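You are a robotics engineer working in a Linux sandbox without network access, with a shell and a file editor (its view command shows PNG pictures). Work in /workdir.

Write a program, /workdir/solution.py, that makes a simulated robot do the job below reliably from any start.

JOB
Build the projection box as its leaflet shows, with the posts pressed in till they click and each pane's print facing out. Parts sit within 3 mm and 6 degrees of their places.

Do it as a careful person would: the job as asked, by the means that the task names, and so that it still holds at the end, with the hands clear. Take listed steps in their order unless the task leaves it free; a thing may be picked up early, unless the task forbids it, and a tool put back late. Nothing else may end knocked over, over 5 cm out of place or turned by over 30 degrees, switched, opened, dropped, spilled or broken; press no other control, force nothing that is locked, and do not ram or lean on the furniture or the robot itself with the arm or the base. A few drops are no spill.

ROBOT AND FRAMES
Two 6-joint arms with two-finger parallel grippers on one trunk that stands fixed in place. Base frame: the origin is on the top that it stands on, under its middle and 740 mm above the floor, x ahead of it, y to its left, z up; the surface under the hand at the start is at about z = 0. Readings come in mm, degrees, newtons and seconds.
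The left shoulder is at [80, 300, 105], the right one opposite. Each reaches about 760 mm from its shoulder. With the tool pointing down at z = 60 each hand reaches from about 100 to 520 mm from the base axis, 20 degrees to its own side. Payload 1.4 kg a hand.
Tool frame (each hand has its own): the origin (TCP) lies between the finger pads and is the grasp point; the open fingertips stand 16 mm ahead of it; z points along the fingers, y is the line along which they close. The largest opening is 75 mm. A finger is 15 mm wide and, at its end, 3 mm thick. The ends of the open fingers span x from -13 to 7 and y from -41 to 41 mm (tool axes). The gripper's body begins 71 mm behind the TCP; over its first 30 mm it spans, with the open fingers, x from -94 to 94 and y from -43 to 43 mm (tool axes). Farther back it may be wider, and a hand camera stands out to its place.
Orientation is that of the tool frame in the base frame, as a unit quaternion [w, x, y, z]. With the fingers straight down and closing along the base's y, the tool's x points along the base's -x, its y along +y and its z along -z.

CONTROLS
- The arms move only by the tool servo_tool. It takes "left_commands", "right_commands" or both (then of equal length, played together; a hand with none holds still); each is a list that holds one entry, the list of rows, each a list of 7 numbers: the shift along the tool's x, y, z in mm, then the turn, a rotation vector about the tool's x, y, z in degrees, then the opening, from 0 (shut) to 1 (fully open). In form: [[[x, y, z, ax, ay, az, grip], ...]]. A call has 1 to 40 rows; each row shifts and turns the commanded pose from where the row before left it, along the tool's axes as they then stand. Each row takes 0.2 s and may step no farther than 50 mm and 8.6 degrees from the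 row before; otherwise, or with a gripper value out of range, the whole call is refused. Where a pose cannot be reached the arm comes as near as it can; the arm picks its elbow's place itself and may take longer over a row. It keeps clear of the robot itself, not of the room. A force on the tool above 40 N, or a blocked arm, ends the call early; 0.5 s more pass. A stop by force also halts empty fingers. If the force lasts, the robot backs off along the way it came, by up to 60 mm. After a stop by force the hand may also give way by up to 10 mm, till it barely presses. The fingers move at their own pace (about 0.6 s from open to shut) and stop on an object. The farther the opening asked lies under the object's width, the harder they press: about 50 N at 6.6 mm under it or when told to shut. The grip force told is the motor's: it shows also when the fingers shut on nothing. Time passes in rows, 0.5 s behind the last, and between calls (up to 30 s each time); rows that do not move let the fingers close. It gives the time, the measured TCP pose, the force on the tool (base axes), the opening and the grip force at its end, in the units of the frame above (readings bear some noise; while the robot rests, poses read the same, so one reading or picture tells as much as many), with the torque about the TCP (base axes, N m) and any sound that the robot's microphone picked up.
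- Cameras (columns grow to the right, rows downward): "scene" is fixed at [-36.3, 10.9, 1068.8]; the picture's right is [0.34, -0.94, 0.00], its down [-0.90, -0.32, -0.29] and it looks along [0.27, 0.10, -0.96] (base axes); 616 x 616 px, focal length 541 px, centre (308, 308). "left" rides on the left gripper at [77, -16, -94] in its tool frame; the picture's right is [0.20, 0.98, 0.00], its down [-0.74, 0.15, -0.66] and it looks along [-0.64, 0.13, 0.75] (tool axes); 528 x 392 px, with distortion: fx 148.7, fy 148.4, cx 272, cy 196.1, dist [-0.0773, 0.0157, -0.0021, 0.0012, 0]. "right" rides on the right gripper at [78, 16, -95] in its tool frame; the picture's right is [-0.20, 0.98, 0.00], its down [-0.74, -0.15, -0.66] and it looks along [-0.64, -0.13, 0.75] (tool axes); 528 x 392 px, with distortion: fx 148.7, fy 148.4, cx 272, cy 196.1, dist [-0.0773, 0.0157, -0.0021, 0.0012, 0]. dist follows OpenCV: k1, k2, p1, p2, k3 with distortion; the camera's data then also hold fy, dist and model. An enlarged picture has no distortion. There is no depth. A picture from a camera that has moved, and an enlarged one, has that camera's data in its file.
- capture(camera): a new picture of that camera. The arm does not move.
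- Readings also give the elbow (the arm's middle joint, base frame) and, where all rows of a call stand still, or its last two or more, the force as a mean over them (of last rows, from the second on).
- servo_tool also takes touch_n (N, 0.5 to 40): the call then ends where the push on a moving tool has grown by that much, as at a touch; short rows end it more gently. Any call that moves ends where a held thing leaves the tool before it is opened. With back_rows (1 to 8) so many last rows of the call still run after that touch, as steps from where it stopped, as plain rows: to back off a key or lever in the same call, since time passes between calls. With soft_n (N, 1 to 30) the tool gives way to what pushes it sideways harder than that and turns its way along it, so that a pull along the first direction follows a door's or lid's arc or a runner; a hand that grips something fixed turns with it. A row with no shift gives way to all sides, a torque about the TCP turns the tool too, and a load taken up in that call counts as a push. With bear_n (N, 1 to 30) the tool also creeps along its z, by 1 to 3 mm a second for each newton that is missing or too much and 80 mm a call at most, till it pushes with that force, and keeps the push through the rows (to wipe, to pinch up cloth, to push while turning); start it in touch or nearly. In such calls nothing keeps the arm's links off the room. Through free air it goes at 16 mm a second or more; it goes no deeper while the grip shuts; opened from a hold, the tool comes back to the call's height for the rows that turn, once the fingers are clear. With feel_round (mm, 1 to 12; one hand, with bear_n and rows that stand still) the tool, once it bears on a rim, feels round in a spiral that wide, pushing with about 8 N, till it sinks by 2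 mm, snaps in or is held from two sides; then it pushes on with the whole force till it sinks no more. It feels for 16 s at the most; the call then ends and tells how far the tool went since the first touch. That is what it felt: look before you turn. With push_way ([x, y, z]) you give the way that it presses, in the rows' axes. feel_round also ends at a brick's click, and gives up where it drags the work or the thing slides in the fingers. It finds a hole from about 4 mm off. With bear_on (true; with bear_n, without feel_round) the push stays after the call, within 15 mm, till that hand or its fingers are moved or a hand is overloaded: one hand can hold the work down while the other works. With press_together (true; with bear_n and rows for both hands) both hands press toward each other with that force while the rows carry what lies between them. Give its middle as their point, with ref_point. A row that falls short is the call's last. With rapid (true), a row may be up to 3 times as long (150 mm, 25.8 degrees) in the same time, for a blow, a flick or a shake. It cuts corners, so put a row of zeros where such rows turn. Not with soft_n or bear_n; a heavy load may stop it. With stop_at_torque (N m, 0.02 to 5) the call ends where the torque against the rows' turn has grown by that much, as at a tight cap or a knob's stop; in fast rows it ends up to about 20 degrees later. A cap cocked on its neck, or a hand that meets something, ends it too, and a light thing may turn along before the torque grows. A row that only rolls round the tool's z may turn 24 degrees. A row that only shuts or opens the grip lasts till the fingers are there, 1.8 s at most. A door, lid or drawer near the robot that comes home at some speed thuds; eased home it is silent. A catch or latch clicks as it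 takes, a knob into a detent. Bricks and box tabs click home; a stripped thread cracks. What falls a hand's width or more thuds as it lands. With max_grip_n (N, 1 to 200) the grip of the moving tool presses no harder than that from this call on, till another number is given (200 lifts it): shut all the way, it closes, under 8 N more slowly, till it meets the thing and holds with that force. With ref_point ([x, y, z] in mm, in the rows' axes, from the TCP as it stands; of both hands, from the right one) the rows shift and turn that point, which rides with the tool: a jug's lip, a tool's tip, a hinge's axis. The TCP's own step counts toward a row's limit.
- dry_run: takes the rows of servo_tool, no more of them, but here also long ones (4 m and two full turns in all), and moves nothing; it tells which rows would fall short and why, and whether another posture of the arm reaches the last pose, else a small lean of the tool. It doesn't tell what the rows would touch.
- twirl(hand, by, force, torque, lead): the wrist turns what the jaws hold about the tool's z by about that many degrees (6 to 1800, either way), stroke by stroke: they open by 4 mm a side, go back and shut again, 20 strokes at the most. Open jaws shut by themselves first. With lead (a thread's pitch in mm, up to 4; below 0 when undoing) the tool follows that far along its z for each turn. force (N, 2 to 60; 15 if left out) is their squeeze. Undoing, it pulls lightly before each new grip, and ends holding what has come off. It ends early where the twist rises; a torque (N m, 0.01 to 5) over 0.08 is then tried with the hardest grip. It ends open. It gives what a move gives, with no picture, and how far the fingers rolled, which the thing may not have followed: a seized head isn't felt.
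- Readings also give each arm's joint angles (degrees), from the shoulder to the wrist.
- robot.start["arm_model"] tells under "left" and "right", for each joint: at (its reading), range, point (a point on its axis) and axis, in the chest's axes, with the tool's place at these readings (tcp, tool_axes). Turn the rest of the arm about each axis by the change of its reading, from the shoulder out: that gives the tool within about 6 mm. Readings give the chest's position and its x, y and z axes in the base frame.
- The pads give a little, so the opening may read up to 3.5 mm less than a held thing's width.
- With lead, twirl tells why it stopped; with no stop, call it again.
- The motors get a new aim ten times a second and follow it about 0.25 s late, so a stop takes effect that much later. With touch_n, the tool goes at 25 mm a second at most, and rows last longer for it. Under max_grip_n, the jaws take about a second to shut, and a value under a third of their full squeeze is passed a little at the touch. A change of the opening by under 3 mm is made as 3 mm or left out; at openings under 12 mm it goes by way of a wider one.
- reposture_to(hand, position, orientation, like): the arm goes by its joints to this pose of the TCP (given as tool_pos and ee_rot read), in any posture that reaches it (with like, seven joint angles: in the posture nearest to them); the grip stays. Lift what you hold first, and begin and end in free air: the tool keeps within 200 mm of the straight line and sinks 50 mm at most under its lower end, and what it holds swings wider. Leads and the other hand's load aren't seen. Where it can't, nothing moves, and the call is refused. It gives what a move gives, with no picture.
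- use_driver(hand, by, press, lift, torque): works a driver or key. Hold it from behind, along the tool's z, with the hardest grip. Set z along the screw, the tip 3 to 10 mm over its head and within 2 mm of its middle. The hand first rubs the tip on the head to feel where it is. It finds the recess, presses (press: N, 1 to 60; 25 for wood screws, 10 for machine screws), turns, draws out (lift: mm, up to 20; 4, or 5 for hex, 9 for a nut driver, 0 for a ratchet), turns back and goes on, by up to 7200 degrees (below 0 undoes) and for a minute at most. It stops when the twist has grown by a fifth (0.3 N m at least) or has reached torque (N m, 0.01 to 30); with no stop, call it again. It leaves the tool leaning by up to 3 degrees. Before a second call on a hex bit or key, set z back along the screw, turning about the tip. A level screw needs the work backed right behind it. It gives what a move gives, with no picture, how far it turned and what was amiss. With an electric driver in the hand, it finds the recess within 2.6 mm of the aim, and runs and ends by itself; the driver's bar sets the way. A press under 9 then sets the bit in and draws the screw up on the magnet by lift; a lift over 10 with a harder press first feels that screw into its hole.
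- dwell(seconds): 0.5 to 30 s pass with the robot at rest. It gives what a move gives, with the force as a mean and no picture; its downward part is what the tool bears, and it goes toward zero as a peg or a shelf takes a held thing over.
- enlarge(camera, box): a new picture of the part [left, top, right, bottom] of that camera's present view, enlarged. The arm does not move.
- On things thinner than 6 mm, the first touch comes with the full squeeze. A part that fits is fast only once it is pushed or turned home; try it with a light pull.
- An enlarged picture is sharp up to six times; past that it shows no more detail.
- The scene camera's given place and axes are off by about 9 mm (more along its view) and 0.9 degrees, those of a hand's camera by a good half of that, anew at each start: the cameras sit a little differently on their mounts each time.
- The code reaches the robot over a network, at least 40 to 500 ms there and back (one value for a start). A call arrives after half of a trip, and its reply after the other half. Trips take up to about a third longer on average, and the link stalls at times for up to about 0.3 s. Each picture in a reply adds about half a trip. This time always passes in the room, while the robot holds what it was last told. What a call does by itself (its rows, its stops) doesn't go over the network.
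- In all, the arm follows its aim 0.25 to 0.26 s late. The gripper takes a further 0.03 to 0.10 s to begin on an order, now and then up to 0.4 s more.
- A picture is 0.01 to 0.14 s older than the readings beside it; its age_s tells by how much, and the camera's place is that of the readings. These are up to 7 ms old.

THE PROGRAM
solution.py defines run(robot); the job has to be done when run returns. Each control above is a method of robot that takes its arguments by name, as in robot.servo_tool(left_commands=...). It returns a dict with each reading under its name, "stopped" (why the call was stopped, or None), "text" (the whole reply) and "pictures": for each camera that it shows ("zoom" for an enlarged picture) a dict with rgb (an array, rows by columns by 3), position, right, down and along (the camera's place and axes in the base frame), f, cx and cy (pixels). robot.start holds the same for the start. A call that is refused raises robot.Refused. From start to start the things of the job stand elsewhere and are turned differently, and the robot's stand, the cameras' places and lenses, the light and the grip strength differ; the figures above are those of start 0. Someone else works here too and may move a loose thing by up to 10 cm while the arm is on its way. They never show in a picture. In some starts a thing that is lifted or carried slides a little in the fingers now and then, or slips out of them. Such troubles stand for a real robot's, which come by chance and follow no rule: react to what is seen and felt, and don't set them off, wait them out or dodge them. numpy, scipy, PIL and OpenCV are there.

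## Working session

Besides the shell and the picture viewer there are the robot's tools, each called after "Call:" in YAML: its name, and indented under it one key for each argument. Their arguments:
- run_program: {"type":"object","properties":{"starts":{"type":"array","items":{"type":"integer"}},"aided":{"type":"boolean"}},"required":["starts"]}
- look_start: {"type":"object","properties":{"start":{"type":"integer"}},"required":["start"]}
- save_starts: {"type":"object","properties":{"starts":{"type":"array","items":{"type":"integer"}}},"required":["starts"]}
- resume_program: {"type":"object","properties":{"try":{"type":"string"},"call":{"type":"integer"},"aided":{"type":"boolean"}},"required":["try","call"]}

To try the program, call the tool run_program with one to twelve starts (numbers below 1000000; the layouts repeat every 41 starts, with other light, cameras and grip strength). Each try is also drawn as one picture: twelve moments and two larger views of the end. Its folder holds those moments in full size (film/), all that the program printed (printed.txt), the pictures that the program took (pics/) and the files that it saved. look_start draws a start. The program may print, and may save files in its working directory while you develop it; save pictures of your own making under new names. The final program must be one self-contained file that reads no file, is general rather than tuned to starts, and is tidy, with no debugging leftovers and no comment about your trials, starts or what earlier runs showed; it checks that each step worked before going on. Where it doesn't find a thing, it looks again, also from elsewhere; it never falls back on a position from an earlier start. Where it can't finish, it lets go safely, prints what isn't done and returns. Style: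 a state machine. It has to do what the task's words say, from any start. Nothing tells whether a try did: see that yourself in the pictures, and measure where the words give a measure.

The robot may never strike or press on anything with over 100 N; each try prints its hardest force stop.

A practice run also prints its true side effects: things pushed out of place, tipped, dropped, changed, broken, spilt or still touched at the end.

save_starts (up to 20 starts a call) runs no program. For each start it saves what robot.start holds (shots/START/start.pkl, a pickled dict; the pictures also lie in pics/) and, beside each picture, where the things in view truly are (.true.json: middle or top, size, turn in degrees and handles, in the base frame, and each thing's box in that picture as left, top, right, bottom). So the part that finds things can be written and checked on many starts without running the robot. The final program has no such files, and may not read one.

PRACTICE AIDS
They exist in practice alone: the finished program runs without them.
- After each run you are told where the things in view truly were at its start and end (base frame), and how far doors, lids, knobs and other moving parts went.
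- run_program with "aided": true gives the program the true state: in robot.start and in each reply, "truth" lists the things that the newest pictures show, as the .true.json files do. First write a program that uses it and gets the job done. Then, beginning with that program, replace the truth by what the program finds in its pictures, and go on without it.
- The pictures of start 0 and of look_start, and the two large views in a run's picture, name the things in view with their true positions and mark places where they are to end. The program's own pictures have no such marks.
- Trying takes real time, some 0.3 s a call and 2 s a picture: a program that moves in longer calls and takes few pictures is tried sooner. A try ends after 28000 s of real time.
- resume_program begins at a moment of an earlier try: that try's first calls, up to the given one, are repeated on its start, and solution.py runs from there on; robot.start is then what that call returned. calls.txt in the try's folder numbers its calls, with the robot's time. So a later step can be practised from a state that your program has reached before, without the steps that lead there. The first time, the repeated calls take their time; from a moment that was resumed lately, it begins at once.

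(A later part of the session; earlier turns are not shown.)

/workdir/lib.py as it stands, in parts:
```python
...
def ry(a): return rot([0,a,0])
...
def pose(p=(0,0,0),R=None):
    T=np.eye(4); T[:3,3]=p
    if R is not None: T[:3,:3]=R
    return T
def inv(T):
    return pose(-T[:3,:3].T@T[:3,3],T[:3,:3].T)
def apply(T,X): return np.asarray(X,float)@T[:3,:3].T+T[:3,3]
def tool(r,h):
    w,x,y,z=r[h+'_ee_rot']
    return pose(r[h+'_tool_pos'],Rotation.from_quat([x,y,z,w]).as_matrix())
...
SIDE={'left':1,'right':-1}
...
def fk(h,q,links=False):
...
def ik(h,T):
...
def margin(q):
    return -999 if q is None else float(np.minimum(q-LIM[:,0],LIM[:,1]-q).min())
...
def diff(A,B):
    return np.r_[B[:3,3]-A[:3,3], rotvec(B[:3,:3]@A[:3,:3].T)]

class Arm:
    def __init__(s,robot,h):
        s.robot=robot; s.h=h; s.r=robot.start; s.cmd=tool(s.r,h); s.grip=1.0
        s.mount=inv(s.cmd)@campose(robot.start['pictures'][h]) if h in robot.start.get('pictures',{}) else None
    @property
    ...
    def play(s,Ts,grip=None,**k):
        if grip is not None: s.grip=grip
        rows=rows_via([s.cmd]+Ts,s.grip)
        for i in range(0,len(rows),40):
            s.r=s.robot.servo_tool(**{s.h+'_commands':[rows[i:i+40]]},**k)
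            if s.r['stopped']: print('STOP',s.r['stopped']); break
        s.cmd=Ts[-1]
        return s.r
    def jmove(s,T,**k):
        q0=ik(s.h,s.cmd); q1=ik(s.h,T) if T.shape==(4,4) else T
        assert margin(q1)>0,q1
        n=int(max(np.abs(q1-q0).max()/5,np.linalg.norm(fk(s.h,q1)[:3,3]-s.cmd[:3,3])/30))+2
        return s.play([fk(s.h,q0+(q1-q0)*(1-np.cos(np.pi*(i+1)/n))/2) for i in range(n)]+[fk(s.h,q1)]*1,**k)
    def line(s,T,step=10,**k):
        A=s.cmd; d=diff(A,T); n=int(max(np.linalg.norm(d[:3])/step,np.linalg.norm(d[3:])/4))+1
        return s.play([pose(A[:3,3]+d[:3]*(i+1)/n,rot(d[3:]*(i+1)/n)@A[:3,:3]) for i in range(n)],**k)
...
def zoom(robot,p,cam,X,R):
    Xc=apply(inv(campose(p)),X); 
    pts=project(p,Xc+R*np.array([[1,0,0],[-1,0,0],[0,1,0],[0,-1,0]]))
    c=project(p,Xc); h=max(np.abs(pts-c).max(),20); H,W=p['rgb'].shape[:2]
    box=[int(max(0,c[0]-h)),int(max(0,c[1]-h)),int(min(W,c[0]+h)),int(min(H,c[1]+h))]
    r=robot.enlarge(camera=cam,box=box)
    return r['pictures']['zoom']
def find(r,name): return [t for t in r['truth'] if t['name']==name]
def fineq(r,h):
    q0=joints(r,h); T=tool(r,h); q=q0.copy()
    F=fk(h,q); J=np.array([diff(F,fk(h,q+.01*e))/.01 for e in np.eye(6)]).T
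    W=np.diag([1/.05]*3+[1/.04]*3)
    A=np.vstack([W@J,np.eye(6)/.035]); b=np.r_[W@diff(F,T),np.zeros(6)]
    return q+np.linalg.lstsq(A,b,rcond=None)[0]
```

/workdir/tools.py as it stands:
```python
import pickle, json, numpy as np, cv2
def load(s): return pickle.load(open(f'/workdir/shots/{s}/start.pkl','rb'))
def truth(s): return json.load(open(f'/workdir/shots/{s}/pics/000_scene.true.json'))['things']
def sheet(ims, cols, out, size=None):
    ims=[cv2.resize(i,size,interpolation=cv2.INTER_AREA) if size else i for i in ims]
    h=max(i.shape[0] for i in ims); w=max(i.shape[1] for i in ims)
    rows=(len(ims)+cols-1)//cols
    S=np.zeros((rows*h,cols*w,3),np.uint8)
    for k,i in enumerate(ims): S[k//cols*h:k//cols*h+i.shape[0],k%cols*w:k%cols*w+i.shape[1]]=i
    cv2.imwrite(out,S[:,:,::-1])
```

```bash
cd /workdir; cat > solution.py <<'E'
import sys, os
sys.path.insert(0,'/workdir')
from lib import *
def run(robot):
    out=[]; rng=np.random.default_rng(1)
    b=find(robot.start,'projection base')[0]; X=np.array([*b['centre'][:2],18.])
    A={h:Arm(robot,h) for h in SIDE}
    park=np.array([-35,-10,85,50,90,0.])
    for a in A.values():
        a.line(pose(a.cmd[:3,3]+[0,0,80],ry(-30)@a.cmd[:3,:3])); a.jmove(park)
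    for h,a in A.items():
        n=0
        while n<30:
            q=np.array([rng.uniform(-20,85),rng.uniform(-45,45),rng.uniform(50,140),rng.uniform(-10,83),rng.uniform(45,135),rng.uniform(-110,110)])
            T,L=fk(h,q,True); C=T@a.mount; Xc=apply(inv(C),X)
            if T[2,3]<165 or C[2,3]<190 or L[3,2]<230 or max(T[0,3],C[0,3],L[3,0])>470 or T[0,3]<170 or C[0,3]<150: continue
            if not(Xc[2]>100 and abs(Xc[0]/Xc[2])<.9 and -1<Xc[1]/Xc[2]<-.15): continue
            d=C[:3,3]-X
            if np.linalg.norm(d)>380 or d[2]<.55*np.linalg.norm(d): continue
            q0=ik(h,a.cmd)
            if min(min(fk(h,q0+(q-q0)*t)[2,3],(fk(h,q0+(q-q0)*t)@a.mount)[2,3]-25) for t in np.linspace(0,1,8))<155: continue
            if margin(ik(h,T))<3: continue
            a.jmove(q); a.r=robot.dwell(seconds=.5)
            r=robot.capture(camera=h); p=r['pictures'][h]
            z=zoom(robot,p,h,X,150)
            out.append(dict(h=h,r={k:v for k,v in a.r.items() if k!='pictures'},p=p,z=z,cmd=q,truth=b)); n+=1
        a.jmove(park)
    pickle.dump(out,open('out.pkl','wb'))
    if b['centre'][0]!=281: return
    h='right'; a=A[h]; q0=np.array([55,20,90,20,95,20.]); a.jmove(q0)
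    D=np.array([.3,1.15,.9,.9,.45,.45])
    for name,amp in [('alt12',np.linspace(3,.5,12)*(-1)**np.arange(12)),('alt24',np.linspace(3,.5,24)*(-1)**np.arange(24)),('two24',np.repeat(np.linspace(1.8,.7,12)*(-1)**np.arange(12),2))]:
        E=[]
        for k in range(8):
            q=q0+rng.uniform(-1.5,1.5,6)
            r=a.play([fk(h,q+D*x) for x in amp]+[fk(h,q)]*2)
            E.append(np.r_[fineq(r,h)-q,diff(fk(h,q),a.T)[:3]])
        print(name,'mean',np.mean(E,0),'std',np.std(E,0))
E
```

```text
(no output)
```

Call:
run_program:
  starts: [2,5,9]
  aided: true

```text
start 2: the program ran to its end; ended at 656 s after 285 calls; force stops 0; side effects: none; picture: runs/010_start2/film.png
truly, at the start (base frame, mm): projection base middle [281.0, 103.0, 15.0], turned 101.0 degrees; orange step block middle [197.0, 561.0, 35.0], turned 108.0 degrees; orange round boss middle [203.0, 419.0, 28.0], turned -135.0 degrees; blue pane middle [298.0, -206.0, 57.0], turned -101.0 degrees; green pane middle [381.0, -223.0, 57.0], turned -101.0 degrees; yellow pane middle [425.0, 476.0, 25.0], turned 126.0 degrees; grooved post middle [227.0, -110.0, 70.0], turned -101.0 degrees; grooved post middle [215.0, -169.0, 70.0], turned -101.0 degrees; grooved post middle [203.0, -228.0, 70.0], turned -101.0 degrees; grooved post middle [191.0, -287.0, 70.0], turned -101.0 degrees; parts board middle [322.0, -221.0, 14.0], turned -101.0 degrees; parts board middle [356.0, 425.0, 13.0], turned -90.0 degrees; projection box leaflet middle [626.0, 110.0, 133.0], turned -90.0 degrees
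truly, at the end (base frame, mm): projection base middle [281.0, 103.0, 15.0], turned 101.0 degrees; orange step block middle [197.0, 561.0, 35.0], turned 108.0 degrees; orange round boss middle [203.0, 419.0, 28.0], turned -135.0 degrees; blue pane middle [298.0, -206.0, 57.0], turned -101.0 degrees; green pane middle [381.0, -223.0, 57.0], turned -101.0 degrees; yellow pane middle [425.0, 476.0, 25.0], turned 126.0 degrees; grooved post middle [227.0, -110.0, 70.0], turned -101.0 degrees; grooved post middle [215.0, -169.0, 70.0], turned -101.0 degrees; grooved post middle [203.0, -228.0, 70.0], turned -101.0 degrees; grooved post middle [191.0, -287.0, 70.0], turned -101.0 degrees; projection box leaflet middle [626.0, 110.0, 133.0], turned -90.0 degrees; parts board middle [356.0, 425.0, 13.0], turned -90.0 degrees; parts board middle [322.0, -221.0, 14.0], turned -101.0 degrees
alt12 mean [ 0.16 -0.06  0.52  0.06 -0.01  0.15 -2.51 -0.84 -3.29] std [0.11 0.22 0.42 0.29 0.08 0.05 1.3  0.29 1.93]
alt24 mean [ 0.21  0.07  0.71 -0.15  0.04  0.19 -2.81 -0.65 -5.23] std [0.07 0.27 0.33 0.26 0.05 0.09 0.73 1.2  1.93]
two24 mean [ 0.36  0.02  0.66 -0.41  0.08  0.15 -3.19  0.87 -3.73] std [0.15 0.22 0.26 0.2  0.07 0.18 1.12 0.85 1.93]

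start 5: the program ran to its end; ended at 479 s after 252 calls; force stops 0; side effects: none; picture: runs/010_start5/film.png
truly, at the start (base frame, mm): projection base middle [331.0, 51.0, 15.0], turned -166.0 degrees; orange step block middle [273.0, 279.0, 35.0], turned -62.0 degrees; orange round boss middle [308.0, 464.0, 20.0], turned -119.0 degrees; blue pane middle [319.0, -298.0, 57.0], turned -91.0 degrees; green pane middle [403.0, -300.0, 57.0], turned -91.0 degrees; yellow pane middle [466.0, 335.0, 21.0], turned 83.0 degrees; grooved post middle [232.0, -217.0, 70.0], turned -91.0 degrees; grooved post middle [231.0, -277.0, 70.0], turned -91.0 degrees; grooved post middle [230.0, -337.0, 70.0], turned -91.0 degrees; grooved post middle [229.0, -397.0, 70.0], turned -91.0 degrees; parts board middle [345.0, -309.0, 14.0], turned -91.0 degrees; parts board middle [320.0, 322.0, 13.0], turned -89.0 degrees; projection box leaflet middle [626.0, 10.0, 133.0], turned -90.0 degrees
truly, at the end (base frame, mm): projection base middle [331.0, 51.0, 15.0], turned -166.0 degrees; orange step block middle [273.0, 279.0, 35.0], turned -62.0 degrees; blue pane middle [319.0, -298.0, 57.0], turned -91.0 degrees; green pane middle [403.0, -300.0, 57.0], turned -91.0 degrees; yellow pane middle [466.0, 335.0, 21.0], turned 83.0 degrees; grooved post middle [232.0, -217.0, 70.0], turned -91.0 degrees; grooved post middle [231.0, -277.0, 70.0], turned -91.0 degrees; grooved post middle [230.0, -337.0, 70.0], turned -91.0 degrees; grooved post middle [229.0, -397.0, 70.0], turned -91.0 degrees; parts board middle [345.0, -309.0, 14.0], turned -91.0 degrees; parts board middle [320.0, 322.0, 13.0], turned -89.0 degrees

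start 9: the program ran to its end; ended at 514 s after 255 calls; force stops 0; side effects: none; picture: runs/010_start9/film.png
truly, at the start (base frame, mm): projection base middle [253.0, -210.0, 15.0], turned -159.0 degrees; orange step block middle [159.0, -9.0, 35.0], turned 115.0 degrees; orange round boss middle [137.0, 165.0, 20.0], turned -93.0 degrees; blue pane middle [238.0, -531.0, 57.0], turned -86.0 degrees; green pane middle [323.0, -525.0, 57.0], turned -86.0 degrees; yellow pane middle [375.0, 145.0, 27.0], turned 78.0 degrees; grooved post middle [144.0, -457.0, 70.0], turned -86.0 degrees; grooved post middle [148.0, -517.0, 70.0], turned -86.0 degrees; grooved post middle [152.0, -577.0, 70.0], turned -86.0 degrees; grooved post middle [157.0, -637.0, 70.0], turned -86.0 degrees; projection box leaflet middle [576.0, -190.0, 133.0], turned -90.0 degrees; parts board middle [306.0, 125.0, 13.0], turned -90.0 degrees; parts board middle [265.0, -539.0, 14.0], turned -86.0 degrees; red drape middle [517.0, 610.0, 21.0], its own corners [[533.0, 645.0, 1.0], [431.0, 710.0, 1.0], [521.0, 528.0, 2.0], [614.0, 539.0, 1.0]], 24% lying open
truly, at the end (base frame, mm): projection base middle [253.0, -210.0, 15.0], turned -159.0 degrees; orange step block middle [159.0, -9.0, 35.0], turned 115.0 degrees; orange round boss middle [137.0, 165.0, 20.0], turned -93.0 degrees; blue pane middle [238.0, -531.0, 57.0], turned -86.0 degrees; green pane middle [323.0, -525.0, 57.0], turned -86.0 degrees; yellow pane middle [375.0, 145.0, 27.0], turned 78.0 degrees; grooved post middle [144.0, -457.0, 70.0], turned -86.0 degrees; grooved post middle [148.0, -517.0, 70.0], turned -86.0 degrees; grooved post middle [152.0, -577.0, 70.0], turned -86.0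 degrees; grooved post middle [157.0, -637.0, 70.0], turned -86.0 degrees; parts board middle [265.0, -539.0, 14.0], turned -86.0 degrees; red drape middle [517.0, 610.0, 21.0], its own corners [[533.0, 645.0, 1.0], [431.0, 710.0, 1.0], [521.0, 528.0, 2.0], [614.0, 539.0, 1.0]], 24% lying open; projection box leaflet middle [576.0, -190.0, 133.0], turned -90.0 degrees
```

```bash
mkdir -p /workdir/src; cd /workdir; cat > src/a_geometry.py <<'E'
import itertools

import cv2
import numpy as np
from scipy.optimize import least_squares
from scipy.spatial.transform import Rotation

# ----------------------------------------------------------------------------- rigid motions
# Poses are 4 x 4 matrices in mm; a twist is a shift (mm) and a rotation vector (degrees).

EX, EY, EZ = np.eye(3)
DEG = np.pi / 180
DOWN = np.diag([-1.0, 1.0, -1.0])


def rot(v):
    return Rotation.from_rotvec(np.asarray(v, float) * DEG).as_matrix()


def rotvec(R):
    return Rotation.from_matrix(R).as_rotvec() / DEG


def about(axis, angle):
    """Rotation (or stack of rotations) about the coordinate axis 0, 1 or 2."""
    angle = np.asarray(angle, float) * DEG
    i, j = (axis + 1) % 3, (axis + 2) % 3
    R = np.zeros(angle.shape + (3, 3))
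    R[..., axis, axis] = 1
    R[..., i, i] = R[..., j, j] = np.cos(angle)
    R[..., j, i] = np.sin(angle)
    R[..., i, j] = -np.sin(angle)
    return R


def pose(p=(0, 0, 0), R=np.eye(3)):
    p, R = np.asarray(p, float), np.asarray(R, float)
    T = np.zeros(np.broadcast_shapes(p.shape[:-1], R.shape[:-2]) + (4, 4))
    T[..., :3, :3], T[..., :3, 3], T[..., 3, 3] = R, p, 1
    return T


def flat(x, y, z, yaw):
    return pose((x, y, z), about(2, yaw))


def inv(T):
    R = np.swapaxes(T[..., :3, :3], -1, -2)
    return pose(-(R @ T[..., :3, 3:])[..., 0], R)


def apply(T, X):
    return np.asarray(X, float) @ np.swapaxes(T[..., :3, :3], -1, -2) + (T[..., None, :3, 3] if T.ndim > 2 else T[:3, 3])


def step(twist):
    twist = np.asarray(twist, float)
    return pose(twist[..., :3], rot(twist[..., 3:]))


def twist(T):
    return np.concatenate([T[..., :3, 3], rotvec(T[..., :3, :3])], -1)


def offset(A, B):
    """Shift and turn from A to B, in the axes that both are given in."""
    return np.r_[B[:3, 3] - A[:3, 3], rotvec(B[:3, :3] @ A[:3, :3].T)]


def moved(T, shift=(0, 0, 0), turn=(0, 0, 0)):
    return pose(T[..., :3, 3] + shift, rot(turn) @ T[..., :3, :3])


def raised(T, height):
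    return moved(T, (0, 0, height))


def between(A, B, n):
    """n poses on the straight way from A to B, B included."""
    d = offset(A, B) * (np.arange(1, n + 1) / n)[:, None]
    return pose(A[:3, 3] + d[:, :3], rot(d[:, 3:]) @ A[:3, :3])


def adjoint(T):
    """Carries a small twist in T's own frame over to the frame that T is given in."""
    R, A = T[:3, :3], np.zeros((6, 6))
    A[:3, :3] = A[3:, 3:] = R
    A[:3, 3:] = np.cross(T[:3, 3], R.T).T * DEG
    return A


def spread(*sigmas):
    """Covariance of a twist from six standard deviations, or from one for shifts and one for turns."""
    return np.diag(np.square(np.repeat(sigmas, 6 // len(sigmas)).astype(float)))


def carry(cov, T):
    A = adjoint(T)
    return A @ cov @ A.T


def wrap(angle, period=360):
    return (angle + period / 2) % period - period / 2


def yaw_of(T):
    return np.arctan2(T[1, 0] - T[0, 1], T[0, 0] + T[1, 1]) / DEG


def tilt_of(T):
    return np.arccos(np.clip(T[2, 2], -1, 1)) / DEG


def norm(v):
    return np.linalg.norm(v, axis=-1)


def unit(v):
    return v / np.maximum(norm(v), 1e-9)[..., None]


class Boxes:
    """A set of oriented boxes."""

    def __init__(self, frames=(), halves=()):
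        self.frames = np.array(frames, float).reshape(-1, 4, 4)
        self.halves = np.array(halves, float).reshape(-1, 3)

    @staticmethod
    def spanning(*corners):
        lo, hi = np.array(corners, float).reshape(-1, 2, 3).transpose(1, 0, 2)
        return Boxes(pose((lo + hi) / 2), abs(hi - lo) / 2)

    def __add__(self, other):
        return Boxes(np.r_[self.frames, other.frames], np.r_[self.halves, other.halves])

    def at(self, T):
        return Boxes(T @ self.frames, self.halves)

    def grown(self, margin):
        return Boxes(self.frames, np.maximum(self.halves + margin, 0.01))

    def corners(self):
        signs = np.array(list(itertools.product((-1, 1), repeat=3)))
        return apply(self.frames, signs * self.halves[:, None]).reshape(-1, 3)

    def skin(self, pitch):
        """Points on the boxes' faces, at most pitch apart."""
        points = []
        for frame, half in zip(self.frames, self.halves):
            axes = [np.linspace(-h, h, int(np.ceil(2 * h / pitch)) + 1) for h in half]
            grid = np.stack(np.meshgrid(*axes), -1).reshape(-1, 3)
            points.append(apply(frame, grid[(abs(grid) > half - 1e-6).any(1)]))
        return np.concatenate(points)

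    def distance(self, X):
        """Signed distance of each point to the nearest box."""
        X = np.asarray(X, np.float32)
        best = np.full(X.shape[:-1], 999, np.float32)
        for frame, half in zip(self.frames.astype(np.float32), self.halves.astype(np.float32)):
            d = abs((X - frame[:3, 3]) @ frame[:3, :3]) - half
            out = np.maximum(d, 0)
            outside = np.sqrt(out[..., 0] ** 2 + out[..., 1] ** 2 + out[..., 2] ** 2)
            inside = np.minimum(np.maximum(np.maximum(d[..., 0], d[..., 1]), d[..., 2]), 0)
            best = np.minimum(best, outside + inside)
        return best

    def hit(self, eye, X, near, far):
        """Which of the rays from the eye through X meet a box between these fractions of the way."""
        if not len(self.frames):
            return np.zeros(len(X), bool)
        back = inv(self.frames)
        origin = apply(back, eye[None])
        ray = apply(back, X) - origin
        ray[abs(ray) < 1e-9] = 1e-9
        a, b = (-self.halves[:, None] - origin) / ray, (self.halves[:, None] - origin) / ray
        enter, leave = np.minimum(a, b).max(-1), np.maximum(a, b).min(-1)
        return (np.maximum(enter, near) < np.minimum(leave, far)).any(0)
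E
cat > src/b_vision.py <<'E'


# ----------------------------------------------------------------------------- pictures and edge models

# An edge's kind: weights on log red, green and blue that come out near 1 for "inside less outside".
DARK, BRIGHT, ORANGE, GREEN, BLUE, YELLOW, PALE_GREEN, PALE_BLUE, PALE_YELLOW, CREASE, STROKE = range(11)
GREY = np.ones(3) / 3
EDGE_WEIGHTS = np.array([-GREY / 0.25, GREY / 0.15, [3.3, -2.0, -1.3], [-3.3, 4.0, -0.7], [-3.3, 0, 3.3], [1.7, 1.7, -3.4],
                         [-6, 9, -3], [-8, 0, 8], [3.5, 3.5, -7], GREY / 0.10, GREY / 0.15], np.float32)
RANDOM = np.random.default_rng(0)


class Picture:
    """A picture without lens distortion."""

    def __init__(self, data):
        self.f = np.array([data["f"], data.get("fy", data["f"])], float)
        self.centre = np.array([data["cx"], data["cy"]]) - 0.5
        self.rgb = np.ascontiguousarray(data["rgb"])
        if data.get("dist") is not None:
            K = np.array([[self.f[0], 0, self.centre[0]], [0, self.f[1], self.centre[1]], [0, 0, 1]])
            self.rgb = cv2.undistort(self.rgb, K, np.array(data["dist"], float))
        self.size = np.array(self.rgb.shape[1::-1])
        self.blurred = {}

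    def log(self, sigma):
        if sigma not in self.blurred:
            self.blurred[sigma] = np.log(cv2.GaussianBlur(self.rgb.astype(np.float32), (0, 0), sigma) + 18)
        return self.blurred[sigma]

    def project(self, X):
        return self.centre + self.f * X[..., :2] / np.maximum(X[..., 2:], 1)

    def rays(self, uv):
        uv = np.asarray(uv, float)
        return unit(np.concatenate([(uv - self.centre) / self.f, np.ones(uv.shape[:-1] + (1,))], -1))

    def holds(self, uv, margin):
        return ((uv > margin) & (uv < self.size - 1 - margin)).all(-1)

    def read(self, uv, sigma):
        grid = uv.astype(np.float32).reshape(-1, uv.shape[-2], 2)
        return cv2.remap(self.log(sigma), grid, None, cv2.INTER_LINEAR, borderMode=cv2.BORDER_REPLICATE).reshape(uv.shape[:-1] + (3,))


class Model:
    """The edges by which a thing is recognised, as points a millimetre apart, and the solids that hide them."""

    def __init__(self):
        self.rows = np.zeros((0, 17))
        self.opaque = Boxes()
        self.rounds = []

    @staticmethod
    def _rows(P, tangent, inward, faces, kind, crease):
        return np.column_stack([P] + [np.broadcast_to(v, P.shape) for v in (tangent, inward, *faces)]
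                               + [np.full(len(P), kind), np.full(len(P), crease)])

    @staticmethod
    def _line(a, b, inward, faces, kind, crease):
        a, b = np.array(a, float), np.array(b, float)
        n = max(int(norm(b - a)), 2)
        return Model._rows(a + (np.arange(1, n) / n)[:, None] * (b - a), unit(b - a), inward, faces, kind, crease)

    def line(self, a, b, inward, kind, face=(0, 0, 0)):
        """A mark on a face; one without a face shows from both sides."""
        self.rows = np.r_[self.rows, self._line(a, b, inward, (face, face), kind, kind)]

    def outline(self, corners, kind, face=(0, 0, 0), trim=0.0):
        corners = np.array(corners, float)
        for a, b in zip(corners, np.roll(corners, -1, 0)):
            along = unit(b - a)
            inward = corners.mean(0) - a
            self.line(a + trim * along, b - trim * along, unit(inward - inward @ along * along), kind, face)

    def rectangle(self, x, y, z, kind, face=(0, 0, 0), trim=0.0):
        self.outline([(x[0], y[0], z), (x[1], y[0], z), (x[1], y[1], z), (x[0], y[1], z)], kind, face, trim)

    def circle(self, centre, radius, kind, face=(0, 0, 0), wall=0, crease=None):
        """A circle round z; with a wall, the rim of a cylinder; a negative wall puts the inside outside."""
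        angle = np.linspace(0, 2 * np.pi, int(2 * np.pi * radius), endpoint=False)
        out = np.column_stack([np.cos(angle), np.sin(angle), 0 * angle])
        inward = -out - face if wall > 0 else out if wall < 0 else -out
        rows = self._rows(centre + radius * out, np.cross(EZ, out), inward, (face, out if wall > 0 else face),
                          kind, kind if crease is None else crease)
        self.rows = np.r_[self.rows, rows]

    def edge(self, a, b, faces, kind, crease=CREASE):
        """A solid's edge between two faces: of that kind against the background, a crease where both faces show."""
        self.rows = np.r_[self.rows, self._line(a, b, -np.add(*faces), faces, kind, crease)]

    def box(self, lo, hi, kind, crease=CREASE, skip=lambda a, b: False, opaque=True):
        ends = np.array([lo, hi], float)
        for axis, i, j in itertools.product(range(3), (0, 1), (0, 1)):
            u, v = (axis + 1) % 3, (axis + 2) % 3
            a, b = ends.copy()
            a[u] = b[u] = ends[i, u]
            a[v] = b[v] = ends[j, v]
            if not skip(a, b):
                self.edge(a, b, ((2 * i - 1) * np.eye(3)[u], (2 * j - 1) * np.eye(3)[v]), kind, crease)
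        if opaque:
            self.opaque += Boxes.spanning(lo, hi)

    def cylinder(self, x, y, z, radius, kind):
        """The wall of a cylinder along z."""
        self.rounds.append((np.array([x, y, 0.0]), z, radius, kind))
        half = (radius * np.cos(np.pi / 8), radius * np.sin(np.pi / 8), (z[1] - z[0]) / 2)
        self.opaque += Boxes([flat(x, y, np.mean(z), a) for a in (0, 45, 90, 135)], [half] * 4)

    def visible(self, eye, blockers=None):
        """Points, tangents, inward directions and kinds of the edges that show from the eye."""
        rows = [self.rows]
        for centre, z, radius, kind in self.rounds:
            away = (eye - centre) * (1, 1, 0)
            if norm(away) > 1.05 * radius:
                for side in (-1, 1):
                    out = about(2, side * np.arccos(radius / norm(away)) / DEG) @ unit(away)
                    foot = centre + radius * out
                    rows.append(self._line(foot + z[0] * EZ, foot + z[1] * EZ, -out, (unit(away), -unit(away)), kind, CREASE))
        rows = np.concatenate(rows)
        sight = unit(eye - rows[:, :3])
        facing = np.column_stack([(rows[:, k:k + 3] * sight).sum(1) for k in (9, 12)])
        marks = (rows[:, 9:12] == rows[:, 12:15]).all(1)
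        kinds = np.where(facing.min(1) > 0, rows[:, 16], rows[:, 15]).astype(int)
        keep = ((facing.max(1) > 0.03) | ~rows[:, 9:15].any(1)) & (kinds >= 0)
        rows, kinds, marks = rows[keep], kinds[keep], marks[keep]
        P, solid = rows[:, :3], self.opaque.grown(-0.15)
        beyond = P - 0.6 * unit(rows[:, 6:9])
        kinds[~marks & solid.hit(eye, beyond, 1.0, 9.0) & (kinds != DARK)] = CREASE
        keep = ~solid.hit(eye, P, 0.0, 0.995)
        if blockers is not None:
            keep &= ~blockers.hit(eye, P, 0.0, 0.99)
        return P[keep], rows[keep, 3:6], rows[keep, 6:9], kinds[keep]


class Edges:
    """A model's visible edges in one picture, thinned to a given spacing in pixels."""

    def __init__(self, visible, picture, X, spacing, margin=3):
        P, tangent, inward, kinds = visible
        centre = apply(X, P)
        uv = picture.project(centre)
        along = picture.project(apply(X, P + tangent)) - uv
        inside = picture.holds(uv, margin) & (centre[:, 2] > 15)
        count = np.floor(np.cumsum(np.minimum(norm(along), spacing) * inside) / spacing)
        keep = np.diff(count, prepend=0) > 0
        normal = unit(along[keep] @ np.array([[0, 1], [-1, 0]]))
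        toward = picture.project(apply(X, P[keep] + inward[keep])) - uv[keep]
        self.normal = normal * np.where((normal * toward).sum(1) < 0, -1, 1)[:, None]
        self.P, self.uv, self.kinds, self.picture = P[keep], uv[keep], kinds[keep], picture

    def strengths(self, X, sigma):
        """How strongly the blurred picture shows each edge, for a stack of poses."""
        uv = self.picture.project(apply(X, self.P))
        gap = self.normal * (1.0 + sigma)
        jump = ((self.picture.read(uv + gap, sigma) - self.picture.read(uv - gap, sigma)) * EDGE_WEIGHTS[self.kinds]).sum(-1)
        jump = np.where(self.kinds == CREASE, 0.5 * abs(jump), jump) * (self.kinds != STROKE)
        return np.tanh(jump) * self.picture.holds(uv, 0)

    def peaks(self, reach):
        """Offsets along the normal and strengths of the three best edges in the picture near each point."""
        s = np.arange(-reach - 3, reach + 3.1, 0.5)
        side = self.normal @ np.array([[0, 1], [-1, 0]])
        line = self.uv[:, None] + s[:, None] * self.normal[:, None]
        colour = sum(self.picture.read(line + k * side[:, None], 0.7) for k in (-1.5, 0, 1.5)) / 3
        level = (colour * EDGE_WEIGHTS[self.kinds][:, None]).sum(-1)
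        jump = level[:, 7:-3] - level[:, 3:-7]
        jump = np.where((self.kinds == CREASE)[:, None], abs(jump), jump)
        dip = np.minimum(level[:, 10:], level[:, :-10]) * 0.5 + (level[:, 10:] + level[:, :-10]) * 0.25 - level[:, 5:-5]
        response = np.where((self.kinds == STROKE)[:, None], dip, jump)
        a, b, c = response[:, :-2], response[:, 1:-1], response[:, 2:]
        height = np.where((b > a) & (b >= c) & (b > 0.25), b, 0)
        best = np.argsort(-np.tanh(height) * (1 - 0.5 * abs(s[6:-6]) / reach), 1)[:, :3]
        place = s[6:-6] + 0.25 * np.clip((c - a) / np.maximum(2 * b - a - c, 1e-6), -1, 1)
        return np.take_along_axis(place, best, 1), np.tanh(np.take_along_axis(height, best, 1))

    def errors(self, X):
        """How far each point has moved along its normal at pose X, and how that changes with a twist."""
        C = apply(X, self.P)
        n = self.normal * self.picture.f
        slope = np.column_stack([n, -(n * C[:, :2]).sum(1) / C[:, 2]]) / C[:, 2:] @ X[:3, :3]
        moved_by = ((self.picture.project(C) - self.uv) * self.normal).sum(1)
        return moved_by, np.column_stack([slope, np.cross(self.P, slope) * DEG])


class Fit:
    """A pose in the camera's frame, its covariance, the number of edge points in view and the share of them found."""

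    def __init__(self, X, cov, count, share, doubt):
        self.X, self.cov, self.count, self.share, self.doubt = X, cov, count, share, doubt
        self.score = share * min(count / 60, 1) ** 0.5 - 0.004 * doubt


def refine(model, pictures, X, prior, cov, blockers, reaches):
    """Pulls the model's edges onto the pictures' edges."""
    pull = np.linalg.inv(cov)
    information, count, share = pull, 0, 0.0
    for reach in reaches:
        visible = model.visible(inv(X)[:3, 3], blockers and blockers.at(inv(X)))
        sets = [e for e in (Edges(visible, p, X, 4.0 if reach < 5 else 6.0) for p in pictures) if len(e.P)]
        if not sets:
            return Fit(X, cov, 0, 0.0, 0.0)
        places, strengths = (np.concatenate(v) for v in zip(*(e.peaks(reach) for e in sets)))
        for sigma in np.maximum(reach * np.array([0.55, 0.4, 0.3, 0.25]), 0.7):
            moved_by, J = (np.concatenate(v) for v in zip(*(e.errors(X) for e in sets)))
            gaps = places - moved_by[:, None]
            votes = strengths ** 2 * np.exp(-0.5 * (gaps / sigma) ** 2)
            total = votes.sum(1)
            gap = (votes * gaps).sum(1) / np.maximum(total, 1e-9)
            weight = total / (total + 0.15) / max(1.2, 0.6 * sigma) ** 2
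            information = pull + J.T @ (J * weight[:, None])
            X = X @ step(np.linalg.solve(information, J.T @ (weight * gap) - pull @ twist(inv(prior) @ X)))
        count, share = len(gap), float(((abs(gaps) < 1.3) & (strengths > 0.3)).any(1).mean())
    away = twist(inv(prior) @ X)
    return Fit(X, np.linalg.inv(information), count, share, away @ pull @ away)


def search(model, picture, prior, cov, blockers, keep, tries):
    """The few most promising poses round a prior, by sampling ever closer round the best so far."""
    edges = Edges(model.visible(inv(prior)[:3, 3], blockers and blockers.at(inv(prior))), picture, prior, 4.0, -40)
    if len(edges.P) < 8:
        return []
    pick = np.linspace(0, len(edges.P) - 1, min(len(edges.P), 110)).astype(int)
    edges.P, edges.uv, edges.normal, edges.kinds = edges.P[pick], edges.uv[pick], edges.normal[pick], edges.kinds[pick]
    root = np.linalg.cholesky(cov)
    J = edges.errors(prior)[1] @ root
    effects, axes = np.linalg.eigh(J.T @ J / len(J))
    effects = np.sqrt(np.maximum(effects, 1e-9))
    if effects[-1] < 1.5:
        return [(1.0, prior)]
    seeds, scale = np.zeros((1, 6)), np.full(6, 1.2)
    for sigma in [s for s in (9, 5, 3) if s < 0.5 * effects[-1]] + [1.5]:
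        z = np.r_[seeds, seeds[RANDOM.integers(len(seeds), size=tries)] + (RANDOM.normal(size=(tries, 6)) * scale) @ axes.T]
        scores = edges.strengths(prior @ step(z @ root.T), sigma).mean(1) - 0.004 * (z ** 2).sum(1)
        order = np.argsort(-scores)[:tries // 25]
        seeds, scores, scale = z[order], scores[order], np.minimum(0.6 * sigma / effects, 0.6)
    chosen = []
    for k, seed in enumerate(seeds):
        if len(chosen) < keep and all(norm((seed - seeds[c]) @ axes * effects) > 3 for c in chosen):
            chosen.append(k)
    return [(scores[k], prior @ step(root @ seeds[k])) for k in chosen]


def fit(model, pictures, priors, cov, blockers=None, keep=3, tries=1200):
    """The best fit near any of the priors; the first picture is the widest. All poses are in the camera's frame."""
    starts = [(score, X, prior) for prior in priors for score, X in search(model, pictures[0], prior, cov, blockers, keep, tries)]
    starts = sorted(starts, key=lambda s: -s[0])[:keep + len(priors) // 3]
    if len(priors) == 1:
        starts.append((0.0, priors[0], priors[0]))
    rough = [(refine(model, pictures[:1], X, prior, cov, blockers, (7, 4, 2.5)), prior) for _, X, prior in starts]
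    if not rough:
        return Fit(priors[0], cov, 0, 0.0, 0.0)
    best, prior = max(rough, key=lambda r: r[0].score)
    return refine(model, pictures, best.X, prior, cov, blockers, (5, 3, 2.5) if len(pictures) > 1 else (2.5,))
E
cat > dev.py <<'E'
import glob, pickle, json, time, sys, os
for _f in sorted(glob.glob('/workdir/src/*.py')): exec(compile(open(_f).read(),_f,'exec'))
from tools import sheet, load, truth
np.set_printoptions(precision=2,suppress=True,linewidth=170)
def campose(p):
    u,_,v=np.linalg.svd(np.array([p['right'],p['down'],p['along']],float).T); return pose(p['position'],u@v)
def overlay(pic,items,scale=2,blockers=None):
    im=cv2.resize(pic.rgb,None,fx=scale,fy=scale,interpolation=cv2.INTER_CUBIC)
    for model,X in items:
        e=Edges(model.visible(inv(X)[:3,3],blockers and blockers.at(inv(X))),pic,X,4.0)
        if not len(e.P): continue
        pl,st=e.peaks(2.5); ok=((abs(pl)<1.3)&(st>.3)).any(1)
        for u,o in zip(e.uv,ok):
            cv2.circle(im,tuple(int(v*16) for v in (u+.5)*scale-.5),int(9*scale),(0,255,0) if o else (255,0,255),-1,cv2.LINE_AA,4)
    return im
E
cat > g3.py <<'E'
from dev import *
import lib
m=Model(); H=18
m.rectangle((-100,100),(-100,100),H,BRIGHT,EZ,5)
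for x,y in itertools.product((-65,65),repeat=2): m.rectangle((x-6.25,x+6.25),(y-6.25,y+6.25),H,DARK,EZ)
m.rectangle((80,94),(-35,35),H,GREEN,EZ); m.rectangle((-35,35),(-94,-80),H,BLUE,EZ)
res={}
for s in (2,5,9):
    o=pickle.load(open(f'runs/010_start{s}/out.pkl','rb')); ims=[]; R=[]; t=time.time()
    for x in o:
        b=x['truth']; B=flat(*b['centre'][:2],0,b['yaw']); p=Picture(x['z']); Cg=campose(x['z']); Tt=lib.tool(x['r'],x['h'])
        f=fit(m,[p],[inv(Cg)@B],carry(spread(10,4),inv(B)@Tt)+spread(2,1),tries=2000)
        R.append(dict(h=x['h'],q=lib.fineq(x['r'],x['h']),cmd=x['cmd'],X=f.X,cov=f.cov,share=f.share,n=f.count,B=B,mount=inv(Tt)@Cg,F=x['r'][x['h']+'_ft_force']))
        if f.share<.75: ims.append(overlay(p,[(m,f.X)],1))
    print(s,time.time()-t,np.array([r['share'] for r in R]))
    res[s]=R
    if ims: sheet(ims[:9],3,f'tmp/a{s}.png')
pickle.dump(res,open('tmp/cal.pkl','wb'))
E
python3 g3.py
```

```text
2 10.712902069091797 [0.99 0.9  1.   0.95 1.   0.97 0.92 0.93 0.9  0.99 1.   1.   0.88 0.87 0.85 1.   0.99 0.99 1.   0.99 0.89 0.9  0.94 0.94 0.91 0.9  0.91 0.9  0.99 0.92 0.82 0.95 0.99
 0.98 0.96 0.93 0.95 0.39 0.96 0.97 0.96 0.95 0.96 0.95 0.93 0.93 0.93 0.93 0.36 0.95 0.96 0.97 0.94 0.94 0.95 0.98 0.92 0.98 0.93 0.96]
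5 9.947353601455688 [0.89 0.86 0.83 0.91 0.93 0.89 0.91 0.91 0.93 0.95 0.86 0.89 0.93 0.86 0.84 0.89 0.89 0.9  0.98 0.89 0.93 0.98 0.95 0.97 0.95 0.99 0.9  0.91 0.96 0.86 0.93 0.93 0.98
 0.93 0.94 0.97 0.9  0.97 0.97 0.99 0.98 0.94 0.91 0.96 0.91 0.97 0.98 0.93 0.94 0.96 0.91 0.98 0.97 0.88 0.95 1.   0.85 0.83 0.97 0.91]
9 10.003387212753296 [0.85 0.93 0.89 0.89 0.86 0.94 0.97 0.87 0.9  0.96 0.86 0.85 0.88 0.99 0.94 0.94 0.91 0.93 0.89 0.65 0.84 0.73 0.89 0.77 0.75 0.89 1.   0.86 0.94 0.81 0.96 1.   0.99
 0.93 0.88 0.85 0.91 0.95 0.96 0.99 0.88 0.92 1.   0.86 1.   0.99 0.96 0.97 0.9  1.   0.93 0.98 0.91 0.93 1.   0.95 0.96 0.96 0.99 0.97]
```

```bash
cd /workdir; cat > g4.py <<'E'
from dev import *
import lib
res=pickle.load(open('tmp/cal.pkl','rb'))
def grav(h,q):
    T,L=lib.fk(h,q,True); sh,el,wr,wc=L
    s=lib.SIDE[h]; R1=about(2,-s*q[0]); y=R1[:,1]
    g=wc+T[:3,:3]@[10,0,60]
    m=[((sh+el)/2,1.3),((el+wr)/2,1.0),((wr+wc)/2,.4),(g,.9)]
    tq=lambda p,ax,ms: sum(np.cross(c-p,[0,0,-9.81*k])@ax for c,k in ms)/1000
    R4=R1@about(1,q[1]+q[2]+q[3]-180)
    return np.array([0,tq(sh,y,m),tq(el,y,m[1:]),tq(wr,y,m[2:]),tq(wc,s*R4[:,0],m[3:]),tq(wc,-s*T[:3,2],m[3:])])
def run(s,use):
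    R=[r for r in res[s] if r['share']>.7]
    for r in R: r['g']=grav(r['h'],r['q']); r['sg']=np.tanh((r['cmd']-r['q'])/.2); r['W']=np.linalg.inv(np.linalg.cholesky(r['cov']+spread(.1,.05)))
    n=36
    def pred(x,r):
        p=x[4+(r['h']=='right')*n:][:n]
        dq=p[:6]+p[12:18]*r['g']*('g' in use)+p[18:24]*r['sg']*('b' in use)+p[30:36]*(r['q']-[0,0,90,45,90,0])/60*('s' in use)
        C=step(p[24:30]*('m' in use))@lib.fk(r['h'],r['q']+dq)@r['mount']@step(p[6:12])
        return inv(C)@r['B']@flat(*x[:4])
    pri=np.r_[.5,.5,3,.5,np.tile(np.r_[[4]*6,[4]*3,[1]*3,[1]*6,[1]*6,[3]*3,[1]*3,[1]*6],2)]
    f=lambda x:np.r_[np.concatenate([r['W']@twist(inv(r['X'])@pred(x,r)) for r in R])/3,x/pri]
    x=least_squares(f,np.zeros(4+2*n),loss='soft_l1').x
    print(s,use,'base',x[:4])
    for i,h in enumerate(['left','right']):
        p=x[4+i*n:][:n]; E=np.array([twist(r['mount']@r['X']@inv(pred(x,r))@inv(r['mount'])) for r in R if r['h']==h])
        print('  ',h,'rms tcp',np.sqrt((E**2).mean(0)),'dq',p[:6],'cam',p[6:12])
        for k,j in zip('gbms',(12,18,24,30)):
            if k in use: print('         ',k,p[j:j+6])
    return x
if __name__=='__main__':
  for s in (2,5,9):
    for use in ['','g','gb','gbms']: run(s,use)
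E
time python3 g4.py
```

```text
2  base [  3.44 -10.99   0.69   2.93]
   left rms tcp [1.56 0.99 0.95 0.3  0.28 0.33] dq [-3.56 -0.26  0.42 -0.21 -2.04  5.59] cam [ 0.78  7.58  1.5   0.29  0.2  -0.1 ]
   right rms tcp [1.94 1.85 1.39 0.39 0.34 0.36] dq [ 2.16  0.27 -0.37 -5.55 -0.69 -3.45] cam [-3.47  1.2  -3.58 -0.47 -0.21  0.03]
2 g base [ 1.65 -8.72 -1.92  2.54]
   left rms tcp [1.52 0.98 0.89 0.28 0.26 0.3 ] dq [-3.09 -0.8   0.18 -0.43 -2.08  5.51] cam [ 0.4   6.35  3.24  0.42  0.28 -0.16]
          g [0.   0.12 0.11 0.4  0.96 0.06]
   right rms tcp [1.75 1.63 1.14 0.38 0.32 0.28] dq [ 2.08 -2.35  2.54 -6.7  -0.77 -3.31] cam [-3.17  1.09 -0.88 -0.13 -0.26  0.1 ]
          g [-0.    0.16 -0.13  0.34  1.17  0.88]
2 gb base [ 1.78 -8.92 -1.77  2.57]
   left rms tcp [1.32 1.01 0.82 0.26 0.26 0.24] dq [-3.09 -0.77  0.26 -0.39 -2.07  5.52] cam [ 0.62  6.17  3.12  0.41  0.27 -0.16]
          g [0.   0.12 0.07 0.38 1.17 0.02]
          b [-0.08 -0.05  0.03 -0.03 -0.   -0.06]
   right rms tcp [1.76 1.57 1.1  0.35 0.31 0.23] dq [ 2.11 -1.97  3.18 -6.85 -0.74 -3.29] cam [-3.09  1.38 -1.71 -0.2  -0.26  0.09]
          g [ 0.    0.14 -0.29  0.47  0.91 -0.12]
          b [-0.07 -0.03 -0.05 -0.04 -0.04 -0.13]
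2 gbms base [-0.05 -0.05 -0.08  0.91]
   left rms tcp [0.65 0.68 0.55 0.18 0.14 0.14] dq [-0.83  0.1  -0.92  0.24 -2.2   5.53] cam [ 0.69  4.94  4.45  0.37  0.32 -0.26]
          g [0.   0.03 0.18 0.13 0.65 0.75]
          b [-0.11 -0.03  0.   -0.03 -0.   -0.06]
          m [-0.21  4.42 -0.81  0.17 -0.53  0.5 ]
          s [-0.05  0.13 -0.1  -0.3  -0.44  0.01]
   right rms tcp [1.   1.   1.09 0.25 0.27 0.13] dq [ 3.99 -0.85  2.41 -6.4  -0.92 -2.9 ] cam [-3.11 -1.22  2.1  -0.1  -0.34  0.02]
          g [ 0.    0.05 -0.33  0.38 -0.22  0.2 ]
          b [-0.1  -0.07 -0.06 -0.01 -0.05 -0.08]
          m [-2.27 -0.99  0.9  -0.29 -0.57 -3.43]
          s [ 0.08  0.01 -0.21 -0.85 -0.6  -0.03]
5  base [ 3.7  -3.95  0.5   0.58]
   left rms tcp [1.9  1.14 0.88 0.32 0.38 0.32] dq [-0.64 -0.02  0.19  1.86  0.31  0.26] cam [-1.42 -2.7   5.93  0.14  0.06  0.08]
   right rms tcp [2.21 1.48 1.   0.42 0.49 0.39] dq [ 0.57  0.01  0.54  0.1  -0.17  2.15] cam [ 1.09  2.4   5.94  0.1  -0.21 -0.19]
5 g base [ 4.39 -3.76 -0.7   0.53]
   left rms tcp [1.86 1.08 0.97 0.32 0.39 0.31] dq [-0.51 -0.54 -0.25  1.6   0.36  0.3 ] cam [-1.43 -3.19  6.99  0.21  0.08  0.08]
          g [ 0.    0.07  0.14  0.34  0.25 -0.04]
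   right rms tcp [2.02 1.32 1.18 0.36 0.48 0.33] dq [ 0.53 -1.14  1.86 -0.42 -0.25  2.12] cam [ 1.22  1.71  7.31  0.2  -0.29 -0.19]
          g [ 0.    0.1  -0.11  0.39  0.61  0.76]
5 gb base [ 3.66 -3.96  0.43  0.56]
   left rms tcp [1.72 1.08 0.76 0.29 0.38 0.35] dq [-0.61 -0.29  0.22  1.61  0.39  0.36] cam [-1.5  -2.67  5.88  0.17  0.06  0.16]
          g [ 0.    0.06 -0.    0.32  0.26 -0.35]
          b [-0.25 -0.08 -0.03 -0.07 -0.11 -0.1 ]
   right rms tcp [1.93 1.26 1.11 0.34 0.43 0.32] dq [ 0.53 -1.03  1.35 -0.17 -0.24  2.09] cam [ 1.1   1.4   6.74  0.08 -0.32 -0.13]
          g [-0.    0.13 -0.11  0.38  0.78 -0.86]
          b [-0.19 -0.07 -0.01 -0.02 -0.09 -0.1 ]
5 gbms base [ 0.06 -0.03  0.79  0.04]
   left rms tcp [0.49 0.51 0.42 0.12 0.1  0.1 ] dq [-1.19  0.4   0.49  1.24  0.33  0.56] cam [-1.25 -3.02  6.83  0.15  0.07  0.07]
          g [0.   0.08 0.03 0.39 0.21 1.16]
          b [-0.2  -0.04 -0.02 -0.04 -0.06 -0.11]
          m [ 2.27  1.64  0.2  -0.18 -1.29 -1.3 ]
          s [ 0.03 -0.27 -0.04  0.13 -0.33  0.08]
   right rms tcp [0.39 0.39 0.4  0.12 0.09 0.06] dq [-0.1   0.12  0.41 -0.2  -0.38  2.2 ] cam [ 0.39  0.23  6.59 -0.04 -0.27 -0.05]
          g [-0.    0.11 -0.01  0.36  0.69  0.05]
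          b [-0.19 -0.03 -0.02 -0.02 -0.06 -0.09]
          m [ 0.64 -2.32 -1.02 -0.23 -1.04  0.13]
          s [ 0.   -0.44 -0.01  0.04 -0.08 -0.01]
9  base [-2.   -2.76  0.73  1.25]
   left rms tcp [2.63 1.56 1.49 0.49 0.48 0.29] dq [-0.49  1.11 -0.53  2.29  1.91 -2.94] cam [0.53 8.16 1.08 0.22 0.51 0.45]
   right rms tcp [1.57 0.89 1.07 0.31 0.39 0.2 ] dq [ 1.31 -0.31  0.4  -0.99 -0.09 -4.23] cam [ 1.23  3.24 14.56  0.53  0.07 -0.12]
9 g base [-1.1  -0.5  -0.27  1.04]
   left rms tcp [2.54 1.63 1.   0.3  0.44 0.38] dq [-0.39  1.37 -2.17  2.11  1.88 -2.87] cam [0.94 6.02 4.46 0.37 0.54 0.57]
          g [-0.   -0.03  0.21  0.92  1.09 -1.26]
   right rms tcp [1.35 0.75 0.9  0.26 0.34 0.2 ] dq [ 0.91 -0.8   0.75 -1.28 -0.07 -4.37] cam [ 1.14  3.43 14.44  0.53  0.12 -0.14]
          g [0.   0.11 0.02 0.24 0.16 0.29]
9 gb base [-1.12 -0.62  1.15  1.02]
   left rms tcp [2.32 1.3  0.97 0.33 0.5  0.27] dq [-0.42  1.54 -2.25  2.31  1.79 -2.91] cam [0.65 6.91 3.2  0.28 0.55 0.6 ]
          g [ 0.   -0.02  0.19  0.66  0.64 -0.9 ]
          b [-0.21 -0.08 -0.02 -0.   -0.11 -0.06]
   right rms tcp [1.4  0.73 0.91 0.26 0.31 0.22] dq [ 0.95 -0.79  0.26 -0.96 -0.04 -4.26] cam [ 0.99  3.58 14.31  0.52  0.13 -0.18]
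          g [-0.    0.13  0.05  0.07  0.2  -0.12]
          b [-0.16 -0.11 -0.02 -0.04 -0.02 -0.02]
9 gbms base [ 0.01 -0.01  2.5   0.28]
   left rms tcp [0.48 0.36 0.49 0.11 0.12 0.09] dq [-1.33 -0.17 -0.81  2.69  1.48 -2.92] cam [1.33 7.63 2.02 0.11 0.52 0.4 ]
          g [-0.    0.05  0.14  0.32  0.54 -0.24]
          b [-0.19 -0.07 -0.02 -0.02 -0.06 -0.05]
          m [ 1.18 -3.02 -3.93  0.31 -0.8  -1.41]
          s [ 0.01 -0.14 -0.18 -0.11 -0.26  0.01]
   right rms tcp [0.83 0.74 0.92 0.27 0.16 0.13] dq [ 0.36  0.11 -0.31 -0.85 -0.04 -4.24] cam [ 1.01  2.8  15.64  0.57  0.15 -0.22]
          g [-0.    0.09  0.13  0.14  0.66 -0.39]
          b [-0.15 -0.08 -0.02 -0.04 -0.04 -0.02]
          m [-0.75  2.18  0.47  0.06 -0.87 -0.2 ]
          s [-0.02  0.11 -0.01 -0.02 -0.1   0.01]
real	3m13.521s
user	3m36.470s
sys	0m0.158s
```

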